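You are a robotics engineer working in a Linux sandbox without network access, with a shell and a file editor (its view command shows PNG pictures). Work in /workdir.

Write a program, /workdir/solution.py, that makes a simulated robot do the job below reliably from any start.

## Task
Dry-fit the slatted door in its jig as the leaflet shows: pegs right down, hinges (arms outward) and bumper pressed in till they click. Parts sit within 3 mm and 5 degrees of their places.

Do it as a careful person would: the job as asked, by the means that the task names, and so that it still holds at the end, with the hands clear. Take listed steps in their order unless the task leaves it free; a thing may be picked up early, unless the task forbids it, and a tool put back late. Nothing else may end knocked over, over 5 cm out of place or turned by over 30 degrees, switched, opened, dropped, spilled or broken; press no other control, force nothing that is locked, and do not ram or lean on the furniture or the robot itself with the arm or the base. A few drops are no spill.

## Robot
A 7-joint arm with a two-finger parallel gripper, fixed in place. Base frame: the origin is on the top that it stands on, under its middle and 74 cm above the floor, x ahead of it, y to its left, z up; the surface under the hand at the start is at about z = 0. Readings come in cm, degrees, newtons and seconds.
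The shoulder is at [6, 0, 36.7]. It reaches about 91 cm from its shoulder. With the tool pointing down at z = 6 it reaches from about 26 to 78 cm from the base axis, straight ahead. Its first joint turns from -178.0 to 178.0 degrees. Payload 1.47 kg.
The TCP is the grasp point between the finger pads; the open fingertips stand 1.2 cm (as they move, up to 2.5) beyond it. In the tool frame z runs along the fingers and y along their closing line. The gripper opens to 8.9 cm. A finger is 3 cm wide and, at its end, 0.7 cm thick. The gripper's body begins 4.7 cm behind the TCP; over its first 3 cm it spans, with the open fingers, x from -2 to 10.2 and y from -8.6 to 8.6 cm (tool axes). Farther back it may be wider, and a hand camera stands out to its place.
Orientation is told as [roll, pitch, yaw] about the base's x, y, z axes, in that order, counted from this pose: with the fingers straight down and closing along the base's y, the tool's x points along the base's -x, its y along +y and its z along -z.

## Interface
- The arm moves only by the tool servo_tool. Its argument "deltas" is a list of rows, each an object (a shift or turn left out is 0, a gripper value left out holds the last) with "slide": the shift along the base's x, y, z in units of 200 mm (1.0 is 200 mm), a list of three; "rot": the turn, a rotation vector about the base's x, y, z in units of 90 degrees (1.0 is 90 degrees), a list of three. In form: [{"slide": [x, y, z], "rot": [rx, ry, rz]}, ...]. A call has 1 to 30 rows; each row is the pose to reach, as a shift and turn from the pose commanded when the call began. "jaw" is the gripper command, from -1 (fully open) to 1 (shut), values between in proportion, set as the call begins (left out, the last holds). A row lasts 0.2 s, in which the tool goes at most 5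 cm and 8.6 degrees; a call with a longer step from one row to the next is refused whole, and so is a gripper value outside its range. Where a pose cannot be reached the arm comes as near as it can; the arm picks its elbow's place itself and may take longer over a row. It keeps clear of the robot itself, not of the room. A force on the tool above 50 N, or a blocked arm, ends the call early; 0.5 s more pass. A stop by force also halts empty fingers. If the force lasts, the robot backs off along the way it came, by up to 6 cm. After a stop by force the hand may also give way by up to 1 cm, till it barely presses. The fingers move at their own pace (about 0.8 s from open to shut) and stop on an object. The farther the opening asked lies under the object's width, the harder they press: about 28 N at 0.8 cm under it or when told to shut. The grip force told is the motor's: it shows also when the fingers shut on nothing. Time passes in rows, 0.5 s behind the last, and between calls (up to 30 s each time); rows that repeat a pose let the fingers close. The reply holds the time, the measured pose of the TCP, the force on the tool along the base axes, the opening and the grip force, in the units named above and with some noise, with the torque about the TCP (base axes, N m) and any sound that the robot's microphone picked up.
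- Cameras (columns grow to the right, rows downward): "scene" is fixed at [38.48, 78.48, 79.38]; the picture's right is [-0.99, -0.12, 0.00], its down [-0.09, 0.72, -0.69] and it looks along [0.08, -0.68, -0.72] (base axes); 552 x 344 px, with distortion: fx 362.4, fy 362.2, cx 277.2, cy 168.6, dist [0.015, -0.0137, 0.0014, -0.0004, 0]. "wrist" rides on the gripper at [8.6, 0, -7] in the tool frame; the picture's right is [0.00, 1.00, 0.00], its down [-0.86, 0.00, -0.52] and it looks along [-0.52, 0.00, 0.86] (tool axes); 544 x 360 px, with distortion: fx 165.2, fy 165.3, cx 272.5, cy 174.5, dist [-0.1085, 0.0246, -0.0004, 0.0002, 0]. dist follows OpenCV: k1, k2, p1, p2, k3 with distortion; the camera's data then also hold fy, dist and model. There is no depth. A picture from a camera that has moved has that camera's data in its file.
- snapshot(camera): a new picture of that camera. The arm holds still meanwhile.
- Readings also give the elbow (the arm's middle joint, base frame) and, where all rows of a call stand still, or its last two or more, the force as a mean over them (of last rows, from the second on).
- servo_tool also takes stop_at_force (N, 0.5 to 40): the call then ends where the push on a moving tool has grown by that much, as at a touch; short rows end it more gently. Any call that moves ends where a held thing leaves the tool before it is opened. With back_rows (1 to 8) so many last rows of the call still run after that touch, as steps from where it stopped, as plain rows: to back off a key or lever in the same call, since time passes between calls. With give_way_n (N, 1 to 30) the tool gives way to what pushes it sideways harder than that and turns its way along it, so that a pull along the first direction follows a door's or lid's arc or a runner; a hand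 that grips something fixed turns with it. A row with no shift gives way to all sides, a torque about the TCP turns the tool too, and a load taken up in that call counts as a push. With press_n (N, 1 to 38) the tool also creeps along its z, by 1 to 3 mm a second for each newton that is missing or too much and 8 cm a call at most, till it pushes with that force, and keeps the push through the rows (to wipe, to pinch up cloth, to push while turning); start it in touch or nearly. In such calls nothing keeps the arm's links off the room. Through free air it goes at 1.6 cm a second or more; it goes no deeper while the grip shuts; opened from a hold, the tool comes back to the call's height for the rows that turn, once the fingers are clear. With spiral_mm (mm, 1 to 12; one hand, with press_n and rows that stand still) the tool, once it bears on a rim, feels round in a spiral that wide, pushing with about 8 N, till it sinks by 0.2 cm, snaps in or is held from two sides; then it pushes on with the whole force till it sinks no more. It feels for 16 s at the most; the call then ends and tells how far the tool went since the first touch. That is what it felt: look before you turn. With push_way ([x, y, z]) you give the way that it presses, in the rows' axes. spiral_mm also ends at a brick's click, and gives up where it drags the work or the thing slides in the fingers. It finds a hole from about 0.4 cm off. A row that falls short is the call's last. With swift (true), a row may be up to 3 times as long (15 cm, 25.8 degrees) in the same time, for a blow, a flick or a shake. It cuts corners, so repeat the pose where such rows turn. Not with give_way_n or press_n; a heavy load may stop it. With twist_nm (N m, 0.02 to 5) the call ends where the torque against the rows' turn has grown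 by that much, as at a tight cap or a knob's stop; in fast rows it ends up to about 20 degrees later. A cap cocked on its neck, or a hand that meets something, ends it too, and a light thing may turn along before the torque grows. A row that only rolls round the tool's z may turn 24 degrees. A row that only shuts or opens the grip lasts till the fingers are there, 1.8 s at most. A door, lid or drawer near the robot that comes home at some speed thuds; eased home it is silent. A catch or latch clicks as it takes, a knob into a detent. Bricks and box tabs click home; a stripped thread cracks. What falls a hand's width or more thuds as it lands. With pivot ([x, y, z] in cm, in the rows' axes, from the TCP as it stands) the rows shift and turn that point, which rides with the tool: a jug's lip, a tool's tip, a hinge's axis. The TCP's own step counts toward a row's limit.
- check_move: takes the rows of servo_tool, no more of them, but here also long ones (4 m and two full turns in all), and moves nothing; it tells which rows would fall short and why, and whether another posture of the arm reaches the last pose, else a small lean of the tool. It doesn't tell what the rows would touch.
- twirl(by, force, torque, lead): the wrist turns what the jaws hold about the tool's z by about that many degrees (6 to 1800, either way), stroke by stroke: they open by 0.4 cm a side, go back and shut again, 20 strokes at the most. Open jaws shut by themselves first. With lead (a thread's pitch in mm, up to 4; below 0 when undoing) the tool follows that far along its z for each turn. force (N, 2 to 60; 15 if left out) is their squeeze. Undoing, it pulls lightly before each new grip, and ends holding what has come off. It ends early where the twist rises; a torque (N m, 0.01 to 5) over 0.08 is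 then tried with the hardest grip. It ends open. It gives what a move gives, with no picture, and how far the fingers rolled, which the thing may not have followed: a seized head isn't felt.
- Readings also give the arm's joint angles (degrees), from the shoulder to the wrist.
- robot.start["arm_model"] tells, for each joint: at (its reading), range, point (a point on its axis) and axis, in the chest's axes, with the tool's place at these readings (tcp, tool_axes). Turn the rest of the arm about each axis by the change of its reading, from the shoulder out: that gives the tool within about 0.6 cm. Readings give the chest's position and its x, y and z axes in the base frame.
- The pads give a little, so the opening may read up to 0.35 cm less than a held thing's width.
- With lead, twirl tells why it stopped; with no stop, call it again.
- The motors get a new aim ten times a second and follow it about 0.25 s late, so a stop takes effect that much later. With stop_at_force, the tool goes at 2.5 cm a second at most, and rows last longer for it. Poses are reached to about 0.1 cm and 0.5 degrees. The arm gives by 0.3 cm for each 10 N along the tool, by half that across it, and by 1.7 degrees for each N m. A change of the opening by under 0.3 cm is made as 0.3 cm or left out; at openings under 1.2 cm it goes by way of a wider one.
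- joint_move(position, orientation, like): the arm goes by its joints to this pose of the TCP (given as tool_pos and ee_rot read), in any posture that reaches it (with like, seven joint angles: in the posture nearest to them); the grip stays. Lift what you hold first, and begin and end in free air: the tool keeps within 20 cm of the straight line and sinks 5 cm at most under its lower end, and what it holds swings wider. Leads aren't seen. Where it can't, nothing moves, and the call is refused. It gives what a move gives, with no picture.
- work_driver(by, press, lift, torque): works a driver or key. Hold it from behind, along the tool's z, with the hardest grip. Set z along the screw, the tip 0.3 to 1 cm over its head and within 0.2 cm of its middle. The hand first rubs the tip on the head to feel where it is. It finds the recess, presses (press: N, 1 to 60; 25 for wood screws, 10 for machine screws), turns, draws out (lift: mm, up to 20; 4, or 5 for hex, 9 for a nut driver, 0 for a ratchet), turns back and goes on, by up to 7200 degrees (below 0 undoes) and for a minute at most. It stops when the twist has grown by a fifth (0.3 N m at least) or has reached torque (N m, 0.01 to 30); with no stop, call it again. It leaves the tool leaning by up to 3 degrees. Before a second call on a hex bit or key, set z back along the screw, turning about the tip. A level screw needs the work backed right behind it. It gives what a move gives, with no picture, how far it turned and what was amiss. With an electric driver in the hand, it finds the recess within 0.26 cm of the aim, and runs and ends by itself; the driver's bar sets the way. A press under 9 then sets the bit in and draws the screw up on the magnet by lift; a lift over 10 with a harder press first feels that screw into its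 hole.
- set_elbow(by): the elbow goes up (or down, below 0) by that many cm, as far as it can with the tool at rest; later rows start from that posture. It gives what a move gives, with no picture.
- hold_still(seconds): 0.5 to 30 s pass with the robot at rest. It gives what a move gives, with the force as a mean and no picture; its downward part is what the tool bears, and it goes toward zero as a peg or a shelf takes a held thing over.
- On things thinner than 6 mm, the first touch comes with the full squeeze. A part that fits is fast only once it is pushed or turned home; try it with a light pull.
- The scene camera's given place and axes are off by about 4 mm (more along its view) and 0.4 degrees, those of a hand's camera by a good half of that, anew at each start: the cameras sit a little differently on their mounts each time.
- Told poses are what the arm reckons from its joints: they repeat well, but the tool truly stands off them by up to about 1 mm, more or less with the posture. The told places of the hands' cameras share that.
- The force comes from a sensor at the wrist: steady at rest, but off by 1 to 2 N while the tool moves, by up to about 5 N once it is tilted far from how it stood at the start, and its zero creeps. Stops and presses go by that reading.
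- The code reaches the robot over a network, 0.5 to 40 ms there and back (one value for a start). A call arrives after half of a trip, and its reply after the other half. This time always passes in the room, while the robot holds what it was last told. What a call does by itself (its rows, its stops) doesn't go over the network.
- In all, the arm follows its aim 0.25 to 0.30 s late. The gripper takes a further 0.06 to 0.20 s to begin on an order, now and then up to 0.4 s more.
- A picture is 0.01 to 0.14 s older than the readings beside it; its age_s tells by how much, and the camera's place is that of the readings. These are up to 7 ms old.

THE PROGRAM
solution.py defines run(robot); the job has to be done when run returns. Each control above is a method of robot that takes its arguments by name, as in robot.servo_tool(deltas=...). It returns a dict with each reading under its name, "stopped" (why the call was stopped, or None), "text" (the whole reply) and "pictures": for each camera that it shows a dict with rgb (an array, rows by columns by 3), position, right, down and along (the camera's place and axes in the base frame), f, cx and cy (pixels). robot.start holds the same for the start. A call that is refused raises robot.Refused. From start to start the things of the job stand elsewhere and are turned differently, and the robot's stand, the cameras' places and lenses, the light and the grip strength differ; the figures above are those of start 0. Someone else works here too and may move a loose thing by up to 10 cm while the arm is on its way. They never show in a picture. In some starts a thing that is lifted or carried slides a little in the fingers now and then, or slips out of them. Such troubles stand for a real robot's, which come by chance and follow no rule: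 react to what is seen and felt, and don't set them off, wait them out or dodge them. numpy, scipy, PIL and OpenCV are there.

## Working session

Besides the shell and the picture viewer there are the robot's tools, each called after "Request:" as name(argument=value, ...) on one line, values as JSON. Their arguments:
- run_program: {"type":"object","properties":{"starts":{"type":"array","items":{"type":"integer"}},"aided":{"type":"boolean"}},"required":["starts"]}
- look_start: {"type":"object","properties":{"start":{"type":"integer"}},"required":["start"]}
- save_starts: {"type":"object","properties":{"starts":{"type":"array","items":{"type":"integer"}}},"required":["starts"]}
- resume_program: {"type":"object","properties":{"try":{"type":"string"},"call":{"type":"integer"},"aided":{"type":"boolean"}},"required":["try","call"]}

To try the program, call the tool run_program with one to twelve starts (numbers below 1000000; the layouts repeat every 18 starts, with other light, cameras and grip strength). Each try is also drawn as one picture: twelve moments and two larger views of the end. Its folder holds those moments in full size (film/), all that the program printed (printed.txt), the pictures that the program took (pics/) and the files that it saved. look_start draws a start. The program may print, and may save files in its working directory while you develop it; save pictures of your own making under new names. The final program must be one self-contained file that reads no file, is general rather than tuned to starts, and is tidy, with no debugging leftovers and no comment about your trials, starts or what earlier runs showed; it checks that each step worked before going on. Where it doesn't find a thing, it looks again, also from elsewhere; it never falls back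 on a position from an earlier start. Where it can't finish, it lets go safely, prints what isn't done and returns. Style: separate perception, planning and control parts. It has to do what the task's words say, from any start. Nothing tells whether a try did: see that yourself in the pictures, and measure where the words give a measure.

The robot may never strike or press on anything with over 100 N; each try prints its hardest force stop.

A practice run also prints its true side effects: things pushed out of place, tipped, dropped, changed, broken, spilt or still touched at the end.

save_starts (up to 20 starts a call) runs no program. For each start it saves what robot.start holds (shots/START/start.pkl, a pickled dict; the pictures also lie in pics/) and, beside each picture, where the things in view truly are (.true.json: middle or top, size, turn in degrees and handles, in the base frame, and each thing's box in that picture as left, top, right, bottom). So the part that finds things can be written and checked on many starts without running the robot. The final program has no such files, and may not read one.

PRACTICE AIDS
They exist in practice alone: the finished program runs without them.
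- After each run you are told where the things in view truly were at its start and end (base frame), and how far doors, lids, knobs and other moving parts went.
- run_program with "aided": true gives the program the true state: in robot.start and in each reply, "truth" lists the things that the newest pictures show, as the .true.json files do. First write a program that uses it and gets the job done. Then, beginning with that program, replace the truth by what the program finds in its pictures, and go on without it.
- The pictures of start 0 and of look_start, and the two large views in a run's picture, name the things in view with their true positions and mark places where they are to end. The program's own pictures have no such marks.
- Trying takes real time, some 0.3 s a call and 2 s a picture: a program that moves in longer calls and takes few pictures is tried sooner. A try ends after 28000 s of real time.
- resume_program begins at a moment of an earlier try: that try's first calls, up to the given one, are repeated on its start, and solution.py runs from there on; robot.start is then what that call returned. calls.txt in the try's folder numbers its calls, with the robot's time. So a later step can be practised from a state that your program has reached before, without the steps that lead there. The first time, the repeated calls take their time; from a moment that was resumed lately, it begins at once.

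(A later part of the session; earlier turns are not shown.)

```bash
cd /workdir && ls && wc -l src/*.py && cat build.sh && cat src/00_base.py src/10_shape.py src/12_parts.py
```

```text
__pycache__
build.sh
dl.py
dv.py
kin.py
mo.py
pics
runs
shots
solution.py
src
start0
t1.py
t2.py
t3.py
t4.py
t5.py
t6.py
t7.py
tab.py
v
x_survey.py
   99 src/00_base.py
  126 src/10_shape.py
   74 src/12_parts.py
  199 src/20_view.py
  127 src/25_search.py
   89 src/40_kin.py
   28 src/45_room.py
   99 src/60_arm.py
  841 total
#!/bin/sh
# usage: build.sh [extra file appended after the sources]
cd /workdir; cat src/*.py $1 > solution.py
"""Dry-fits the slatted door in its jig: stiles, rails, pegs, slats, hinges, bumper.

Lengths are in cm, angles in degrees, poses are 4 x 4 matrices in the robot's base frame.
The jig's frame has x from the hinge side to the bumper side and y along the stiles.
"""
import copy
import itertools

import cv2
import numpy as np
from scipy.spatial import cKDTree
from scipy.spatial.transform import Rotation

# ======================================================================================
# Geometry
# ======================================================================================

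X, Y, Z = np.eye(3)


def unit(v):
    v = np.asarray(v, float)
    return v / np.maximum(np.linalg.norm(v, axis=-1, keepdims=True), 1e-12)


def shift(x=0.0, y=0.0, z=0.0):
    pose = np.eye(4)
    pose[:3, 3] = x, y, z
    return pose


def turn(axis, degrees):
    return twist(np.r_[0, 0, 0, unit(axis) * np.radians(degrees)])


def twist(step):
    """The pose of a shift (first three values) and a rotation vector in radians."""
    pose = shift(*step[:3])
    pose[:3, :3] = cv2.Rodrigues(np.array(step[3:], float))[0]
    return pose


def frame(x_axis, z_axis, origin=(0, 0, 0)):
    """The pose with this z axis whose x axis lies nearest to the given one."""
    z_axis = unit(z_axis)
    y_axis = unit(np.cross(z_axis, x_axis))
    pose = shift(*origin)
    pose[:3, :3] = np.c_[np.cross(y_axis, z_axis), y_axis, z_axis]
    return pose


def inverse(pose):
    result = np.eye(4)
    result[:3, :3] = pose[:3, :3].T
    result[:3, 3] = -pose[:3, :3].T @ pose[:3, 3]
    return result


def apply(pose, points):
    return np.asarray(points, float) @ pose[:3, :3].T + pose[:3, 3]


def moved(pose, step):
    """The pose shifted and turned about its own origin, along and about the base axes."""
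    result = pose.copy()
    result[:3, :3] = twist(step)[:3, :3] @ pose[:3, :3]
    result[:3, 3] += step[:3]
    return result


def difference(pose, start):
    """The step for which moved(start, step) is pose."""
    rotation = Rotation.from_matrix(pose[:3, :3] @ start[:3, :3].T).as_rotvec()
    return np.r_[pose[:3, 3] - start[:3, 3], rotation]


def gap(pose, other):
    """The distance and the angle between two poses."""
    step = difference(pose, other)
    return np.linalg.norm(step[:3]), np.degrees(np.linalg.norm(step[3:]))


def raised(pose, height):
    return shift(z=height) @ pose


def heading(vector):
    return np.degrees(np.arctan2(vector[1], vector[0]))


def lean(vector):
    """The angle between a direction and straight up."""
    return np.degrees(np.arccos(np.clip(unit(vector)[2], -1, 1)))


def wrap(degrees):
    return (degrees + 180) % 360 - 180


# ======================================================================================
# Perception: the shapes of the things
# ======================================================================================

def patch(x0, x1, y0, y1, z, step=1.0):
    """Points spread over a level rectangle."""
    xs, ys = (np.linspace(a, b, int(abs(b - a) / step) + 1) for a, b in ((x0, x1), (y0, y1)))
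    return np.array([(x, y, z) for x in xs for y in ys])


class Shape:
    """A solid of boxes (x0, x1, y0, y1, z0, z1) and upright cylinders (x, y, radius, z0, z1),
    with circles (middle, normal, radius) drawn on it for holes and screw heads.
    paint lists (colour, points that show it); twins are the turns that leave the shape as it is."""

    def __init__(self, boxes=(), rounds=(), circles=(), paint=(), twins=(), step=0.3, floor=-np.inf):
        self.boxes = np.array(boxes, float).reshape(-1, 3, 2)
        self.boxes.sort(axis=2)
        self.rounds = np.array(rounds, float).reshape(-1, 5)
        self.step, self.paint, self.twins = step, paint, [np.eye(4), *twins]
        self.is_round = not len(self.boxes)
        pieces = [self._box_edges(box) for box in self.boxes]
        for x, y, radius, low, high in self.rounds:
            for z, side in ((low, -1), (high, 1)):
                points, along, out = self._ring((x, y, z), Z, radius)
                pieces.append(self._creases(points, along, out, np.tile(side * Z, (len(out), 1))))
        for middle, normal, radius in circles:
            points, along, out = self._ring(middle, normal, radius)
            pieces.append((points, along, np.tile(normal, (len(out), 1))))
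        points, along, out = (np.concatenate(column) for column in zip(*pieces))
        keep = np.unique(np.round(np.c_[points / step * 1.5, np.abs(along)]), axis=0, return_index=True)[1]
        keep = np.sort(keep[points[keep, 2] > floor])
        self.points, self.along, self.out = points[keep], along[keep], out[keep]
        self.low, self.high = points.min(0), points.max(0)

    def _ring(self, middle, normal, radius):
        count = max(16, int(2 * np.pi * radius / self.step))
        angle = np.arange(count) * 2 * np.pi / count
        axes = frame(np.roll(normal, 1), normal)[:3, :3]
        out = np.c_[np.cos(angle), np.sin(angle)] @ axes[:, :2].T
        return middle + radius * out, np.cross(normal, out), out

    def _box_edges(self, box):
        edges = []
        for axis in range(3):
            first, second = (axis + 1) % 3, (axis + 2) % 3
            count = int((box[axis, 1] - box[axis, 0]) / self.step)
            for i, j in itertools.product((0, 1), repeat=2):
                points = np.zeros((count, 3))
                points[:, axis] = np.interp(np.arange(count) + 0.5, (0, count), box[axis])
                points[:, first], points[:, second] = box[first, i], box[second, j]
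                ones = np.ones((count, 1))
                axes = np.eye(3)
                edges.append(self._creases(points, ones * axes[axis], ones * axes[first] * (2 * i - 1),
                                           ones * axes[second] * (2 * j - 1)))
        return [np.concatenate(column) for column in zip(*edges)]

    def _creases(self, points, along, first, second):
        """Keeps the points at which the whole solid has an edge, with the way out of it."""
        ways = np.stack([first + second, first - second, second - first, -first - second], 1)
        free = self.distance((points[:, None] + 0.01 * ways).reshape(-1, 3)).reshape(-1, 4) > 0
        keep = free.sum(1) % 2 == 1
        return points[keep], along[keep], unit((ways * free[..., None]).sum(1)[keep])

    def apart(self, pose, other):
        """How far the shape's corners lie apart at two poses, whichever way round it is taken."""
        corners = np.array(list(itertools.product(*zip(self.low, self.high)))) * (Z if self.is_round else 1)
        return min(np.linalg.norm(apply(pose @ twin, corners) - apply(other, corners), axis=1).max()
                   for twin in self.twins)

    def distance(self, points):
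        """Each point's distance from the solid; below zero inside."""
        result = np.full(len(points), np.inf)
        overs = []
        if len(self.boxes):
            overs.append(np.maximum(self.boxes[:, :, 0] - points[:, None], points[:, None] - self.boxes[:, :, 1]))
        if len(self.rounds):
            x, y, radius, low, high = self.rounds.T
            radial = np.hypot(points[:, :1] - x, points[:, 1:2] - y) - radius
            overs.append(np.stack([radial, np.maximum(low - points[:, 2:], points[:, 2:] - high)], -1))
        for over in overs:
            each = np.linalg.norm(np.maximum(over, 0), axis=-1) + np.minimum(over.max(-1), 0)
            result = np.minimum(result, each.min(1))
        return result

    def hides(self, points, eye):
        """Whether the solid lies between each point and the eye."""
        ray = eye - points
        ray = np.where(np.abs(ray) < 1e-9, 1e-9, ray)
        hidden = np.zeros(len(points), bool)
        a, b = (self.low - points) / ray, (self.high - points) / ray
        near = np.maximum(np.minimum(a, b).max(1), 0) < np.minimum(np.maximum(a, b).min(1), 1)
        if not near.any():
            return hidden
        points, ray = points[near, None], ray[near, None]
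        if len(self.boxes):
            a, b = (self.boxes[:, :, 0] - points) / ray, (self.boxes[:, :, 1] - points) / ray
            hit = np.maximum(np.minimum(a, b).max(2), 0) < np.minimum(np.maximum(a, b).min(2), 1)
            hidden[near] = hit.any(1)
        if len(self.rounds):
            offset = points[..., :2] - self.rounds[:, :2]
            square = (ray[..., :2] ** 2).sum(-1)
            middle = -(offset * ray[..., :2]).sum(-1) / square
            half = np.sqrt(np.maximum(middle ** 2 - ((offset ** 2).sum(-1) - self.rounds[:, 2] ** 2) / square, 0))
            a, b = ((self.rounds[:, k] - points[..., 2]) / ray[..., 2] for k in (3, 4))
            enter = np.maximum(np.maximum(np.minimum(a, b), middle - half), 0)
            hidden[near] |= (enter < np.minimum(np.minimum(np.maximum(a, b), middle + half), 1)).any(1)
        return hidden

    def edges(self, eye):
        """The edge points that show from the eye, with their directions and ways out."""
        pieces = [(self.points, self.along, self.out)]
        for x, y, radius, low, high in self.rounds:
            away = np.hypot(eye[0] - x, eye[1] - y)
            if away > 1.5 * radius:
                count = max(3, int((high - low) / self.step))
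                heights = np.interp(np.arange(count) + 0.5, (0, count), (low, high))
                for side in (-1, 1):
                    angle = np.arctan2(eye[1] - y, eye[0] - x) + side * np.arccos(radius / away)
                    out = np.tile((np.cos(angle), np.sin(angle), 0), (count, 1))
                    pieces.append((radius * out + (x, y, 0) + heights[:, None] * Z, np.tile(Z, (count, 1)), out))
        points, along, out = (np.concatenate(column) for column in zip(*pieces))
        shown = ~self.hides(points + 0.012 * out, eye)
        return points[shown], along[shown], out[shown]


SLAT_ROWS = (-8.35, -4.175, 0.0, 4.175, 8.35)
HALF_TURN = turn(Z, 180)


def stile_shape(holes):
    """A stile with its notches toward +x and its laps open upward."""
    boxes = [(-2.5, 2.5, -16, 16, -0.9, -0.3), (-2.5, 1.5, -11.45, 11.45, -0.3, 0.9),
             (-2.5, 2.5, -16, -11.45, -0.3, 0), (-2.5, 2.5, 11.45, 16, -0.3, 0)]
    ends = np.r_[-11.45, np.add.outer(SLAT_ROWS, (-1.05, 1.05)).ravel(), 11.45]
    boxes += [(1.5, 2.5, a, b, -0.3, 0.9) for a, b in ends.reshape(-1, 2)]
    circles = [((0, y, z), way, 0.51) for y in (-13.75, 13.75) for z, way in ((0, Z), (-0.9, -Z))]
    return Shape(boxes, circles=circles + [((x, y, 0.9), Z, radius) for x, y, radius in holes],
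                 paint=[("oak", np.r_[patch(-2, 1, -5, 5, 0.9, 1.5), patch(-1.5, 1.5, -15, 15, 0.3, 3)])])


def jig_shape():
    boxes = [(-14, 14, -18, 18, 0, 2), (-6.92, 6.92, -11.42, 11.42, 2, 2.58)]
    for x, y in itertools.product((-1, 1), repeat=2):
        boxes += [(12.08 * x, 13.62 * x, 8.45 * y, 15 * y, 2, 2.62), (4.45 * x, 11.5 * x, 16.08 * y, 17.58 * y, 2, 2.62)]
    fences = np.r_[patch(-12.85, -12.85, 9.5, 14, 2.6), patch(-10.5, -5.5, 16.8, 16.8, 2.6)]
    paint = [("red", fences), ("red", fences * (1, -1, 1)), ("grey", patch(-5, 5, -10, 10, 2.6, 4)),
             ("fibre", np.r_[patch(-9.5, -9.5, -14, 14, 2, 3), patch(9.5, 9.5, -14, 14, 2, 3)])]
    return Shape(boxes, paint=paint, step=0.4, floor=0.1)


JIG = jig_shape()
HINGE_STILE = stile_shape([(-0.7, y, 1.32) for y in (-7.8, 7.8)])
BUMPER_STILE = stile_shape([(-0.6, 0, 0.52)])
RAIL = Shape([(-12, 12, -2.25, 2.25, 0, 0.9), (-6.95, 6.95, -2.25, 2.25, -0.9, 0)],
             circles=[((x, 0, z), way, 0.51) for x in (-9.5, 9.5) for z, way in ((0.9, Z), (0, -Z))],
             paint=[("oak", patch(-11, 11, -1.4, 1.4, 0.9, 2))], twins=[HALF_TURN])
SLAT = Shape([(-7.95, 7.95, -1, 1, -0.58, 0.58)], paint=[("walnut", patch(-7.4, 7.4, -0.5, 0.5, 0.6))],
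             twins=[HALF_TURN, turn(X, 180), turn(Y, 180)])
PEG = Shape(rounds=[(0, 0, 0.47, -1.8, 1.8)], paint=[("beech", np.outer(np.linspace(-0.3, 1.6, 6), Z))],
            twins=[turn(X, 180)], step=0.15)
HINGE = Shape([(0.48, 1.83, -2.28, 2.28, 0.02, 0.2), (-1.05, 0.18, -0.62, 0.62, 0.1, 5.03),
               (-1.42, -1.2, -1.54, 1.54, 2.78, 4.42)], [(0, 0, 1.2, -0.95, 0.12)],
              [((1.13, y, 0.24), Z, 0.31) for y in (-1.73, 1.73)] + [((0.28, 0, z), X, 0.33) for z in (2.48, 4.26)],
              paint=[("steel", np.outer(np.linspace(0, 4.8, 9), Z) - 0.4 * X)], step=0.15)
BUMPER = Shape(rounds=[(0, 0, 0.78, 0.02, 0.98), (0, 0, 0.47, -0.9, 0.02)],
               paint=[("black", np.r_[patch(-0.3, 0.3, -0.3, 0.3, 0.35, 0.3), patch(-0.3, 0.3, -0.3, 0.3, 0.7, 0.3)])],
               step=0.12)
SLAT_BOARD = Shape([(-13, 13, -16, 16, 0, 1.2), (-12, 4, -6, -3, 1.2, 2.5), (-11, 12, -14.5, -8.5, 1.2, 2.5)],
                   paint=[("green", np.r_[patch(-12, 12, -7.2, -7.2, 1.2, 2), patch(6, 12, -6, -2, 1.2, 2)]),
                          ("fibre", np.r_[patch(-10, 11, -14, -9, 2.5, 3), patch(-11, 3, -5.5, -3.5, 2.5, 2)])],
                   step=0.4, floor=0.1)
FRAME_BOARD = Shape([(-15, 15, -17, 17, 0, 1.2)], paint=[("green", patch(-14, 14, -16, 16, 1.2, 4))],
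                    twins=[HALF_TURN], step=0.4, floor=0.1)


class Body:
    """A shape at a pose."""

    def __init__(self, shape, pose):
        self.shape, self.pose = shape, pose

    @property
    def place(self):
        return self.pose[:3, 3]

    def distance(self, points):
        return self.shape.distance(apply(inverse(self.pose), points))

    def hides(self, points, eye):
        back = inverse(self.pose)
        return self.shape.hides(apply(back, points), apply(back, eye))


def finger_reach(opening):
    """How far the fingertips stand beyond the TCP at this opening."""
    return float(np.interp(opening, (0, 1, 2, 3.5, 5, 6, 7, 8, 8.9),
                           (2.43, 2.49, 2.51, 2.46, 2.3, 2.12, 1.88, 1.56, 1.22)))
```

```bash
cd /workdir && cat src/20_view.py src/25_search.py
```

```text
# ======================================================================================
# Perception: pictures, and fitting shapes to their edges
# ======================================================================================

class Mount:
    """How a camera truly sits, relative to its told pose, and the tint in which it shows grey."""

    def __init__(self):
        self.pose, self.grey = np.eye(4), np.array([0.02, -0.06])


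class View:
    """A picture with its camera. tool and opening are given for the camera on the hand."""

    def __init__(self, picture, mount, tool=None, opening=None):
        self.rgb, self.mount, self.tool, self.opening = picture["rgb"], mount, tool, opening
        self.told = frame(picture["right"], picture["along"], picture["position"])
        self.focal = np.array([picture["f"], picture.get("fy", picture["f"])])
        self.centre = np.array([picture["cx"], picture["cy"]])
        self.lens = np.array(picture.get("dist", np.zeros(5)), float)
        self.smooth = cv2.GaussianBlur(self.rgb.astype(np.float32), (0, 0), 0.7)
        self.slopes = [cv2.Sobel(self.smooth, -1, i, 1 - i, scale=1 / 8) for i in (1, 0)]
        self.light = cv2.GaussianBlur(self.smooth.mean(2), (0, 0), 2.5) + 40
        self.hand = None if tool is None else Body(self._hand_shape(opening), tool)

    @staticmethod
    def _hand_shape(opening):
        hand = Shape.__new__(Shape)
        tip, half = finger_reach(opening), opening / 2
        boxes = [(-4, 3.9, -9, 9, -14, -5.4)]
        for side in (-1, 1):
            boxes += [(-1.65, 1.65, side * (half - 0.08), side * (half + 0.85), tip - 4.5, tip + 0.15),
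                      (-1.2, 1.2, side * half, side * (half + 1.45), tip - 4.5, tip - 0.6),
                      (-2, 2, side * min(half - 0.1, 1.5), side * (half + 2.2), -9, tip - 4.6),
                      (-2, 2, side * (half - 0.1), side * (half + 2.2), -9, tip - 3.5),
                      (-2, 2, side * half, side * 9, -9, tip - 4.6)]
        hand.boxes, hand.rounds = np.sort(np.reshape(boxes, (-1, 3, 2)), axis=2), np.zeros((0, 5))
        hand.low, hand.high = hand.boxes[:, :, 0].min(0), hand.boxes[:, :, 1].max(0)
        return hand

    @property
    def pose(self):
        return self.told @ self.mount.pose

    @property
    def eye(self):
        return self.pose[:3, 3]

    def pixels_of_local(self, local):
        depth = np.maximum(local[..., 2], 1e-3)
        x, y = local[..., 0] / depth, local[..., 1] / depth
        k1, k2, p1, p2, k3 = self.lens
        r2 = np.minimum(x * x + y * y, 50)
        gain = 1 + r2 * (k1 + r2 * (k2 + r2 * k3))
        bent = np.stack([x * gain + 2 * p1 * x * y + p2 * (r2 + 2 * x * x),
                         y * gain + p1 * (r2 + 2 * y * y) + 2 * p2 * x * y], -1)
        return bent * self.focal + self.centre

    def pixels(self, points):
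        return self.pixels_of_local(apply(inverse(self.pose), points))

    def inside(self, pixels, margin=4):
        return ((pixels > margin) & (pixels < np.array(self.rgb.shape[1::-1]) - 1 - margin)).all(-1)

    def clear(self):
        """The mask of the pixels that the hand does not cover."""
        mask = np.zeros(self.rgb.shape[:2], np.uint8)
        mask[2:-2, 2:-2] = 1
        for box in self.hand.shape.boxes if self.hand else ():
            grid = np.array(list(itertools.product(*(np.linspace(*ends, 5) for ends in box))))
            local = apply(inverse(self.pose) @ self.tool, grid)
            pixels = self.pixels_of_local(local[local[:, 2] > 0.4 * np.linalg.norm(local, axis=1)])
            if len(pixels):
                cv2.fillConvexPoly(mask, cv2.convexHull(np.round(pixels).astype(np.int32)), 0)
        return mask

    def sees(self, points, others=()):
        """Whether the points are in the picture and behind neither the hand nor the others."""
        seen = self.inside(self.pixels(points))
        for body in ([self.hand] if self.hand else []) + list(others):
            if seen.any():
                seen[seen] = ~body.hides(points[seen], self.eye)
        return seen

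    def outline(self, body, others=()):
        """The body's visible edge points, their pixels and the edges' normals in the picture."""
        points, along, out = body.shape.edges(apply(inverse(body.pose), self.eye))
        axes = body.pose[:3, :3].T
        points, along, out = apply(body.pose, points), along @ axes, out @ axes
        seen = self.sees(points + 0.06 * out, [other for other in others if other is not body])
        points, along = points[seen], along[seen]
        pixels = self.pixels(points)
        run = self.pixels(points + 0.01 * along) - pixels
        long_enough = np.linalg.norm(run, axis=1) > 0.002 * self.focal[0] / np.linalg.norm(points - self.eye, axis=1)
        return points[long_enough], pixels[long_enough], unit(run[long_enough, ::-1] * (1, -1))

    def contrast(self, pixels, normals, offsets):
        """The strength of edges across the normals, at these offsets from the pixels."""
        spots = (pixels[:, None] + offsets[:, None] * normals[:, None]).astype(np.float32)
        dx, dy = (cv2.remap(slope, spots, None, cv2.INTER_CUBIC) for slope in self.slopes)
        nx, ny = normals[:, 0, None, None], normals[:, 1, None, None]
        power = ((dx * nx + dy * ny) ** 2 - (dx * ny - dy * nx) ** 2).mean(-1)
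        return np.sqrt(np.maximum(power, 0)) / cv2.remap(self.light, pixels[:, None].astype(np.float32), None,
                                                         cv2.INTER_LINEAR, borderMode=cv2.BORDER_REPLICATE)

    def nearest_edges(self, pixels, normals, reach):
        """The offset to the likeliest edge along each normal, and how clear it is (0 to 1)."""
        offsets = np.arange(-reach - 1, reach + 1.01, 0.5)
        strength = self.contrast(pixels, normals, offsets)
        inner = strength[:, 2:-2]
        peaks = (inner >= strength[:, 1:-3]) & (inner > strength[:, 3:-1])
        clear = inner ** 2 / (inner ** 2 + 0.025 ** 2)
        best = (peaks * clear * np.sqrt(inner) * np.exp(-(offsets[2:-2] / reach) ** 2 * 1.5)).argmax(1)
        rows = np.arange(len(pixels))
        before, at, after = (strength[rows, best + k] for k in (0, 2, 4))
        fine = np.clip(0.5 * (before - after) / np.minimum(before - 2 * at + after, -1e-6), -0.5, 0.5)
        return offsets[best + 2] + fine, clear[rows, best] * peaks[rows, best]


def crowded(pixels, normals, span=3.5):
    """Marks edge points that have another edge running alongside, too close to tell apart."""
    marks = np.zeros(len(pixels), bool)
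    i, j = cKDTree(pixels).query_pairs(span + 1, output_type="ndarray").T
    across = np.abs(((pixels[i] - pixels[j]) * normals[i]).sum(1))
    close = (np.abs((normals[i] * normals[j]).sum(1)) > 0.97) & (across > 0.6) & (across < span)
    marks[i[close]] = marks[j[close]] = True
    return marks


def measure_edges(view, body, others, reach):
    """Pairs the body's edges with the picture's: points in the body's frame, normals, targets, weights."""
    points, pixels, normals = view.outline(body, others)
    if len(points) < 3:
        return None
    offsets, weights = view.nearest_edges(pixels, normals, reach)
    weights = weights * np.where(crowded(pixels, normals), 0.15, 1.0)
    return apply(inverse(body.pose), points), normals, (pixels * normals).sum(1) + offsets, weights


def edge_errors(view, body, pairs):
    """The pairs' errors in pixels, with their derivatives by the body's and by the mount's steps."""
    points, normals, targets, _ = pairs
    points = apply(body.pose, points)
    local = apply(inverse(view.pose), points)
    at = (view.pixels_of_local(local + 1e-3 * np.r_[np.zeros((1, 3)), np.eye(3)][:, None]) * normals).sum(-1)
    slope = (at[1:] - at[0]).T / 1e-3
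    world = slope @ view.pose[:3, :3].T
    return targets - at[0], np.c_[world, np.cross(points - body.place, world)], -np.c_[slope, np.cross(local, slope)]


def spread(across, up, tilt, spin):
    """The stiffness of a belief in a pose, from its deviations in cm and degrees."""
    return np.diag(1 / np.array([across, across, up, *np.radians([tilt, tilt, spin])]) ** 2)


def fit(bodies, views, belief, reaches=(6, 3, 2), others=(), mount=None):
    """Moves the bodies, and the mount if one is given, till their edges lie on those of the views."""
    starts = [body.pose for body in bodies]
    size = 6 * len(bodies) + 6
    everything = list(bodies) + [other for other in others if other not in bodies]
    for reach in reaches:
        found = [(view, k, measure_edges(view, body, everything, reach))
                 for view in views for k, body in enumerate(bodies)]
        for scale in (0.6 * reach, 0.4 * reach, 0.3 * reach):
            normal, pull = np.zeros((size, size)), np.zeros(size)
            for view, k, pairs in found:
                if pairs is not None:
                    errors, by_body, by_mount = edge_errors(view, bodies[k], pairs)
                    weights = pairs[3] / (1 + (errors / scale) ** 2) ** 2 * min(1.0, 1 / scale) * 0.5
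                    rows = np.c_[by_body, by_mount * (view.mount is mount)]
                    index = np.r_[6 * k:6 * k + 6, size - 6:size]
                    normal[np.ix_(index, index)] += rows.T @ (rows * weights[:, None])
                    pull[index] += rows.T @ (errors * weights)
            for k, body in enumerate(bodies):
                normal[6 * k:6 * k + 6, 6 * k:6 * k + 6] += belief
                pull[6 * k:6 * k + 6] -= belief @ difference(body.pose, starts[k])
            stiffness = spread(0.25, 0.25, 0.3, 0.3)
            normal[-6:, -6:] += stiffness
            if mount:
                pull[-6:] -= stiffness @ difference(mount.pose, np.eye(4))
            steps = np.linalg.solve(normal, pull).reshape(-1, 6)
            for body, step in zip(bodies, steps):
                body.pose = moved(body.pose, step)
            if mount:
                mount.pose = mount.pose @ twist(steps[-1])


def support(body, views, others=()):
    """The share of the body's edges that the views bear out, and how many edge points they show."""
    total, count = 0.0, 0
    for view in views:
        _, pixels, normals = view.outline(body, others)
        if len(pixels) >= 3:
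            offsets, clear = view.nearest_edges(pixels, normals, 2)
            total += (clear * np.exp(-(offsets / 1.3) ** 2)).sum()
            count += len(pixels)
    return total / max(count, 1), count


# ======================================================================================
# Perception: searching a stretch of the bench for a shape
# ======================================================================================

# Log ratios red/green and blue/green against neutral grey, and their tolerance.
COLOURS = {"grey": (-0.01, 0.0, 0.07), "fibre": (0.17, -0.24, 0.09), "red": (0.62, -0.07, 0.25),
           "oak": (0.14, -0.25, 0.09), "walnut": (0.27, -0.19, 0.1), "green": (-0.14, -0.09, 0.07),
           "beech": (0.36, -0.6, 0.22), "steel": (0.04, -0.08, 0.13), "black": (0.0, 0.0, 0.3)}


def tint(rgb):
    return np.log((rgb[..., ::2] + 4) / (rgb[..., 1:2] + 4))


def likeness(view, rgb, colour):
    """How well these pixels match a colour, from 0 to 1."""
    *wanted, tolerance = COLOURS[colour]
    match = np.exp(-0.5 * ((tint(rgb) - view.mount.grey - wanted) ** 2).sum(-1) / tolerance ** 2)
    if colour == "black":
        match = match / (1 + (rgb.mean(-1) / 70) ** 6)
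    return match


def colours_at(view, points):
    return cv2.remap(view.smooth, view.pixels(points)[None].astype(np.float32), None, cv2.INTER_LINEAR)[0]


def colour_match(body, views, others=()):
    """How well the body's faces show their colours in the views, from 0 to 1."""
    shares = []
    for colour, points in body.shape.paint:
        points, found = apply(body.pose, points), []
        for view in views:
            seen = view.sees(points, [other for other in others if other is not body])
            if seen.any():
                found.append(likeness(view, colours_at(view, points[seen]), colour))
        if found:
            shares.append(np.concatenate(found).mean())
    return float(np.mean(shares)) if shares else 0.0


class Chart:
    """What the views show of a level stretch of the bench, as maps at any height."""

    def __init__(self, views, origin, limits, cell, margin):
        self.views, self.origin, self.cell = views, origin, cell
        self.border = int(margin / cell) + 2
        self.xs, self.ys = (np.arange(a - self.border * cell, b + self.border * cell, cell)
                            for a, b in np.reshape(limits, (2, 2)))
        self.layer = max(0.4, 1.5 * cell)
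        self._flat, self._maps = {}, {}

    def _flattened(self, level):
        if level not in self._flat:
            grid = apply(self.origin, np.stack(np.broadcast_arrays(self.xs, self.ys[:, None], level * self.layer), -1))
            self._flat[level] = []
            for view in self.views:
                pixels = view.pixels(grid).astype(np.float32)
                clear = cv2.remap(view.clear(), pixels, None, cv2.INTER_NEAREST) > 0
                rates = [np.linalg.norm(np.gradient(pixels, axis=k), axis=-1) for k in (0, 1)]
                rate = np.sqrt(rates[0] * rates[1]) + 1e-6
                if clear.any():
                    blur = max(0.1, 0.4 * float(np.percentile(rate[clear], 70)) - 0.4)
                    rgb = cv2.remap(cv2.GaussianBlur(view.smooth, (0, 0), blur), pixels, None, cv2.INTER_LINEAR,
                                    borderMode=cv2.BORDER_REPLICATE)
                    self._flat[level].append((view, rgb, np.minimum(rate, 1), clear * rate ** 2))
        return self._flat[level]

    def _blend(self, level, measure):
        flat = self._flattened(level)
        total = sum(weight for *_, weight in flat) + np.full((len(self.ys), len(self.xs)), 1e-3)
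        return sum(measure(view, rgb, rate) * weight for view, rgb, rate, weight in flat) / total

    @staticmethod
    def _edge_field(view, rgb, rate):
        dx, dy = (cv2.Sobel(rgb, -1, i, 1 - i, scale=1 / 8) for i in (1, 0))
        light = cv2.GaussianBlur(rgb.mean(2), (0, 0), 2) + 40
        field = ((dx + 1j * dy) ** 2).mean(2) / (light * rate) ** 2
        return field / (np.abs(field) + 0.03 ** 2)

    def map(self, level, what):
        """The map of a colour, or of edges that run in one of twelve directions."""
        if (level, what) not in self._maps:
            if what in COLOURS:
                values = self._blend(level, lambda view, rgb, rate: likeness(view, rgb, what))
            elif what == "edges":
                values = self._blend(level, self._edge_field)
            else:
                values = np.maximum(-(self.map(level, "edges") * np.exp(-2j * np.pi * what / 12)).real, 0)
            self._maps[level, what] = values.astype(np.complex64 if what == "edges" else np.float32)
        return self._maps[level, what]

    def _mean_at(self, points, kinds):
        border, (rows, columns) = self.border, (len(self.ys), len(self.xs))
        spots = np.round(points / (self.cell, self.cell, self.layer)).astype(int).tolist()
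        spots = {(*spot, kind) for spot, kind in zip(spots, kinds)}
        total = np.zeros((rows - 2 * border, columns - 2 * border), np.float32)
        for i, j, level, kind in spots:
            total += self.map(level, kind)[border + j:rows - border + j, border + i:columns - border + i]
        return total / len(spots)

    def search(self, shape, rests, spins, count, apart):
        """The best poses of the shape, lying in one of the rests and spun by one of the angles."""
        found = []
        for rest in rests:
            points, along, _ = shape.edges(apply(inverse(rest), (0, 0, 1e3)))
            stride = max(1, len(points) // 200)
            points, along = apply(rest, points[::stride]), along[::stride] @ rest[:3, :3].T
            level = np.abs(along[:, 2]) < 0.8
            points, headings = points[level], heading(along[level].T)
            for spin in spins:
                spun = turn(Z, spin)
                score = self._mean_at(apply(spun, points), (np.round((headings + spin) / 15).astype(int) % 12).tolist())
                colours = [self._mean_at(apply(spun @ rest, spots), itertools.repeat(colour))
                           for colour, spots in shape.paint]
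                score *= 0.15 + np.mean(colours, axis=0)
                peaks = np.argwhere((score == cv2.dilate(score, np.ones((7, 7), np.uint8))) & (score > 0.02))
                for j, i in peaks[np.argsort(-score[tuple(peaks.T)])[:count]]:
                    place = shift(self.xs[i + self.border], self.ys[j + self.border])
                    found.append((score[j, i], self.origin @ place @ spun @ rest))
        best = []
        for score, pose in sorted(found, key=lambda entry: -entry[0])[:100 * count]:
            if len(best) < count and all(shape.apart(pose, other) > apart for _, other in best):
                best.append((score, pose))
        return best
```

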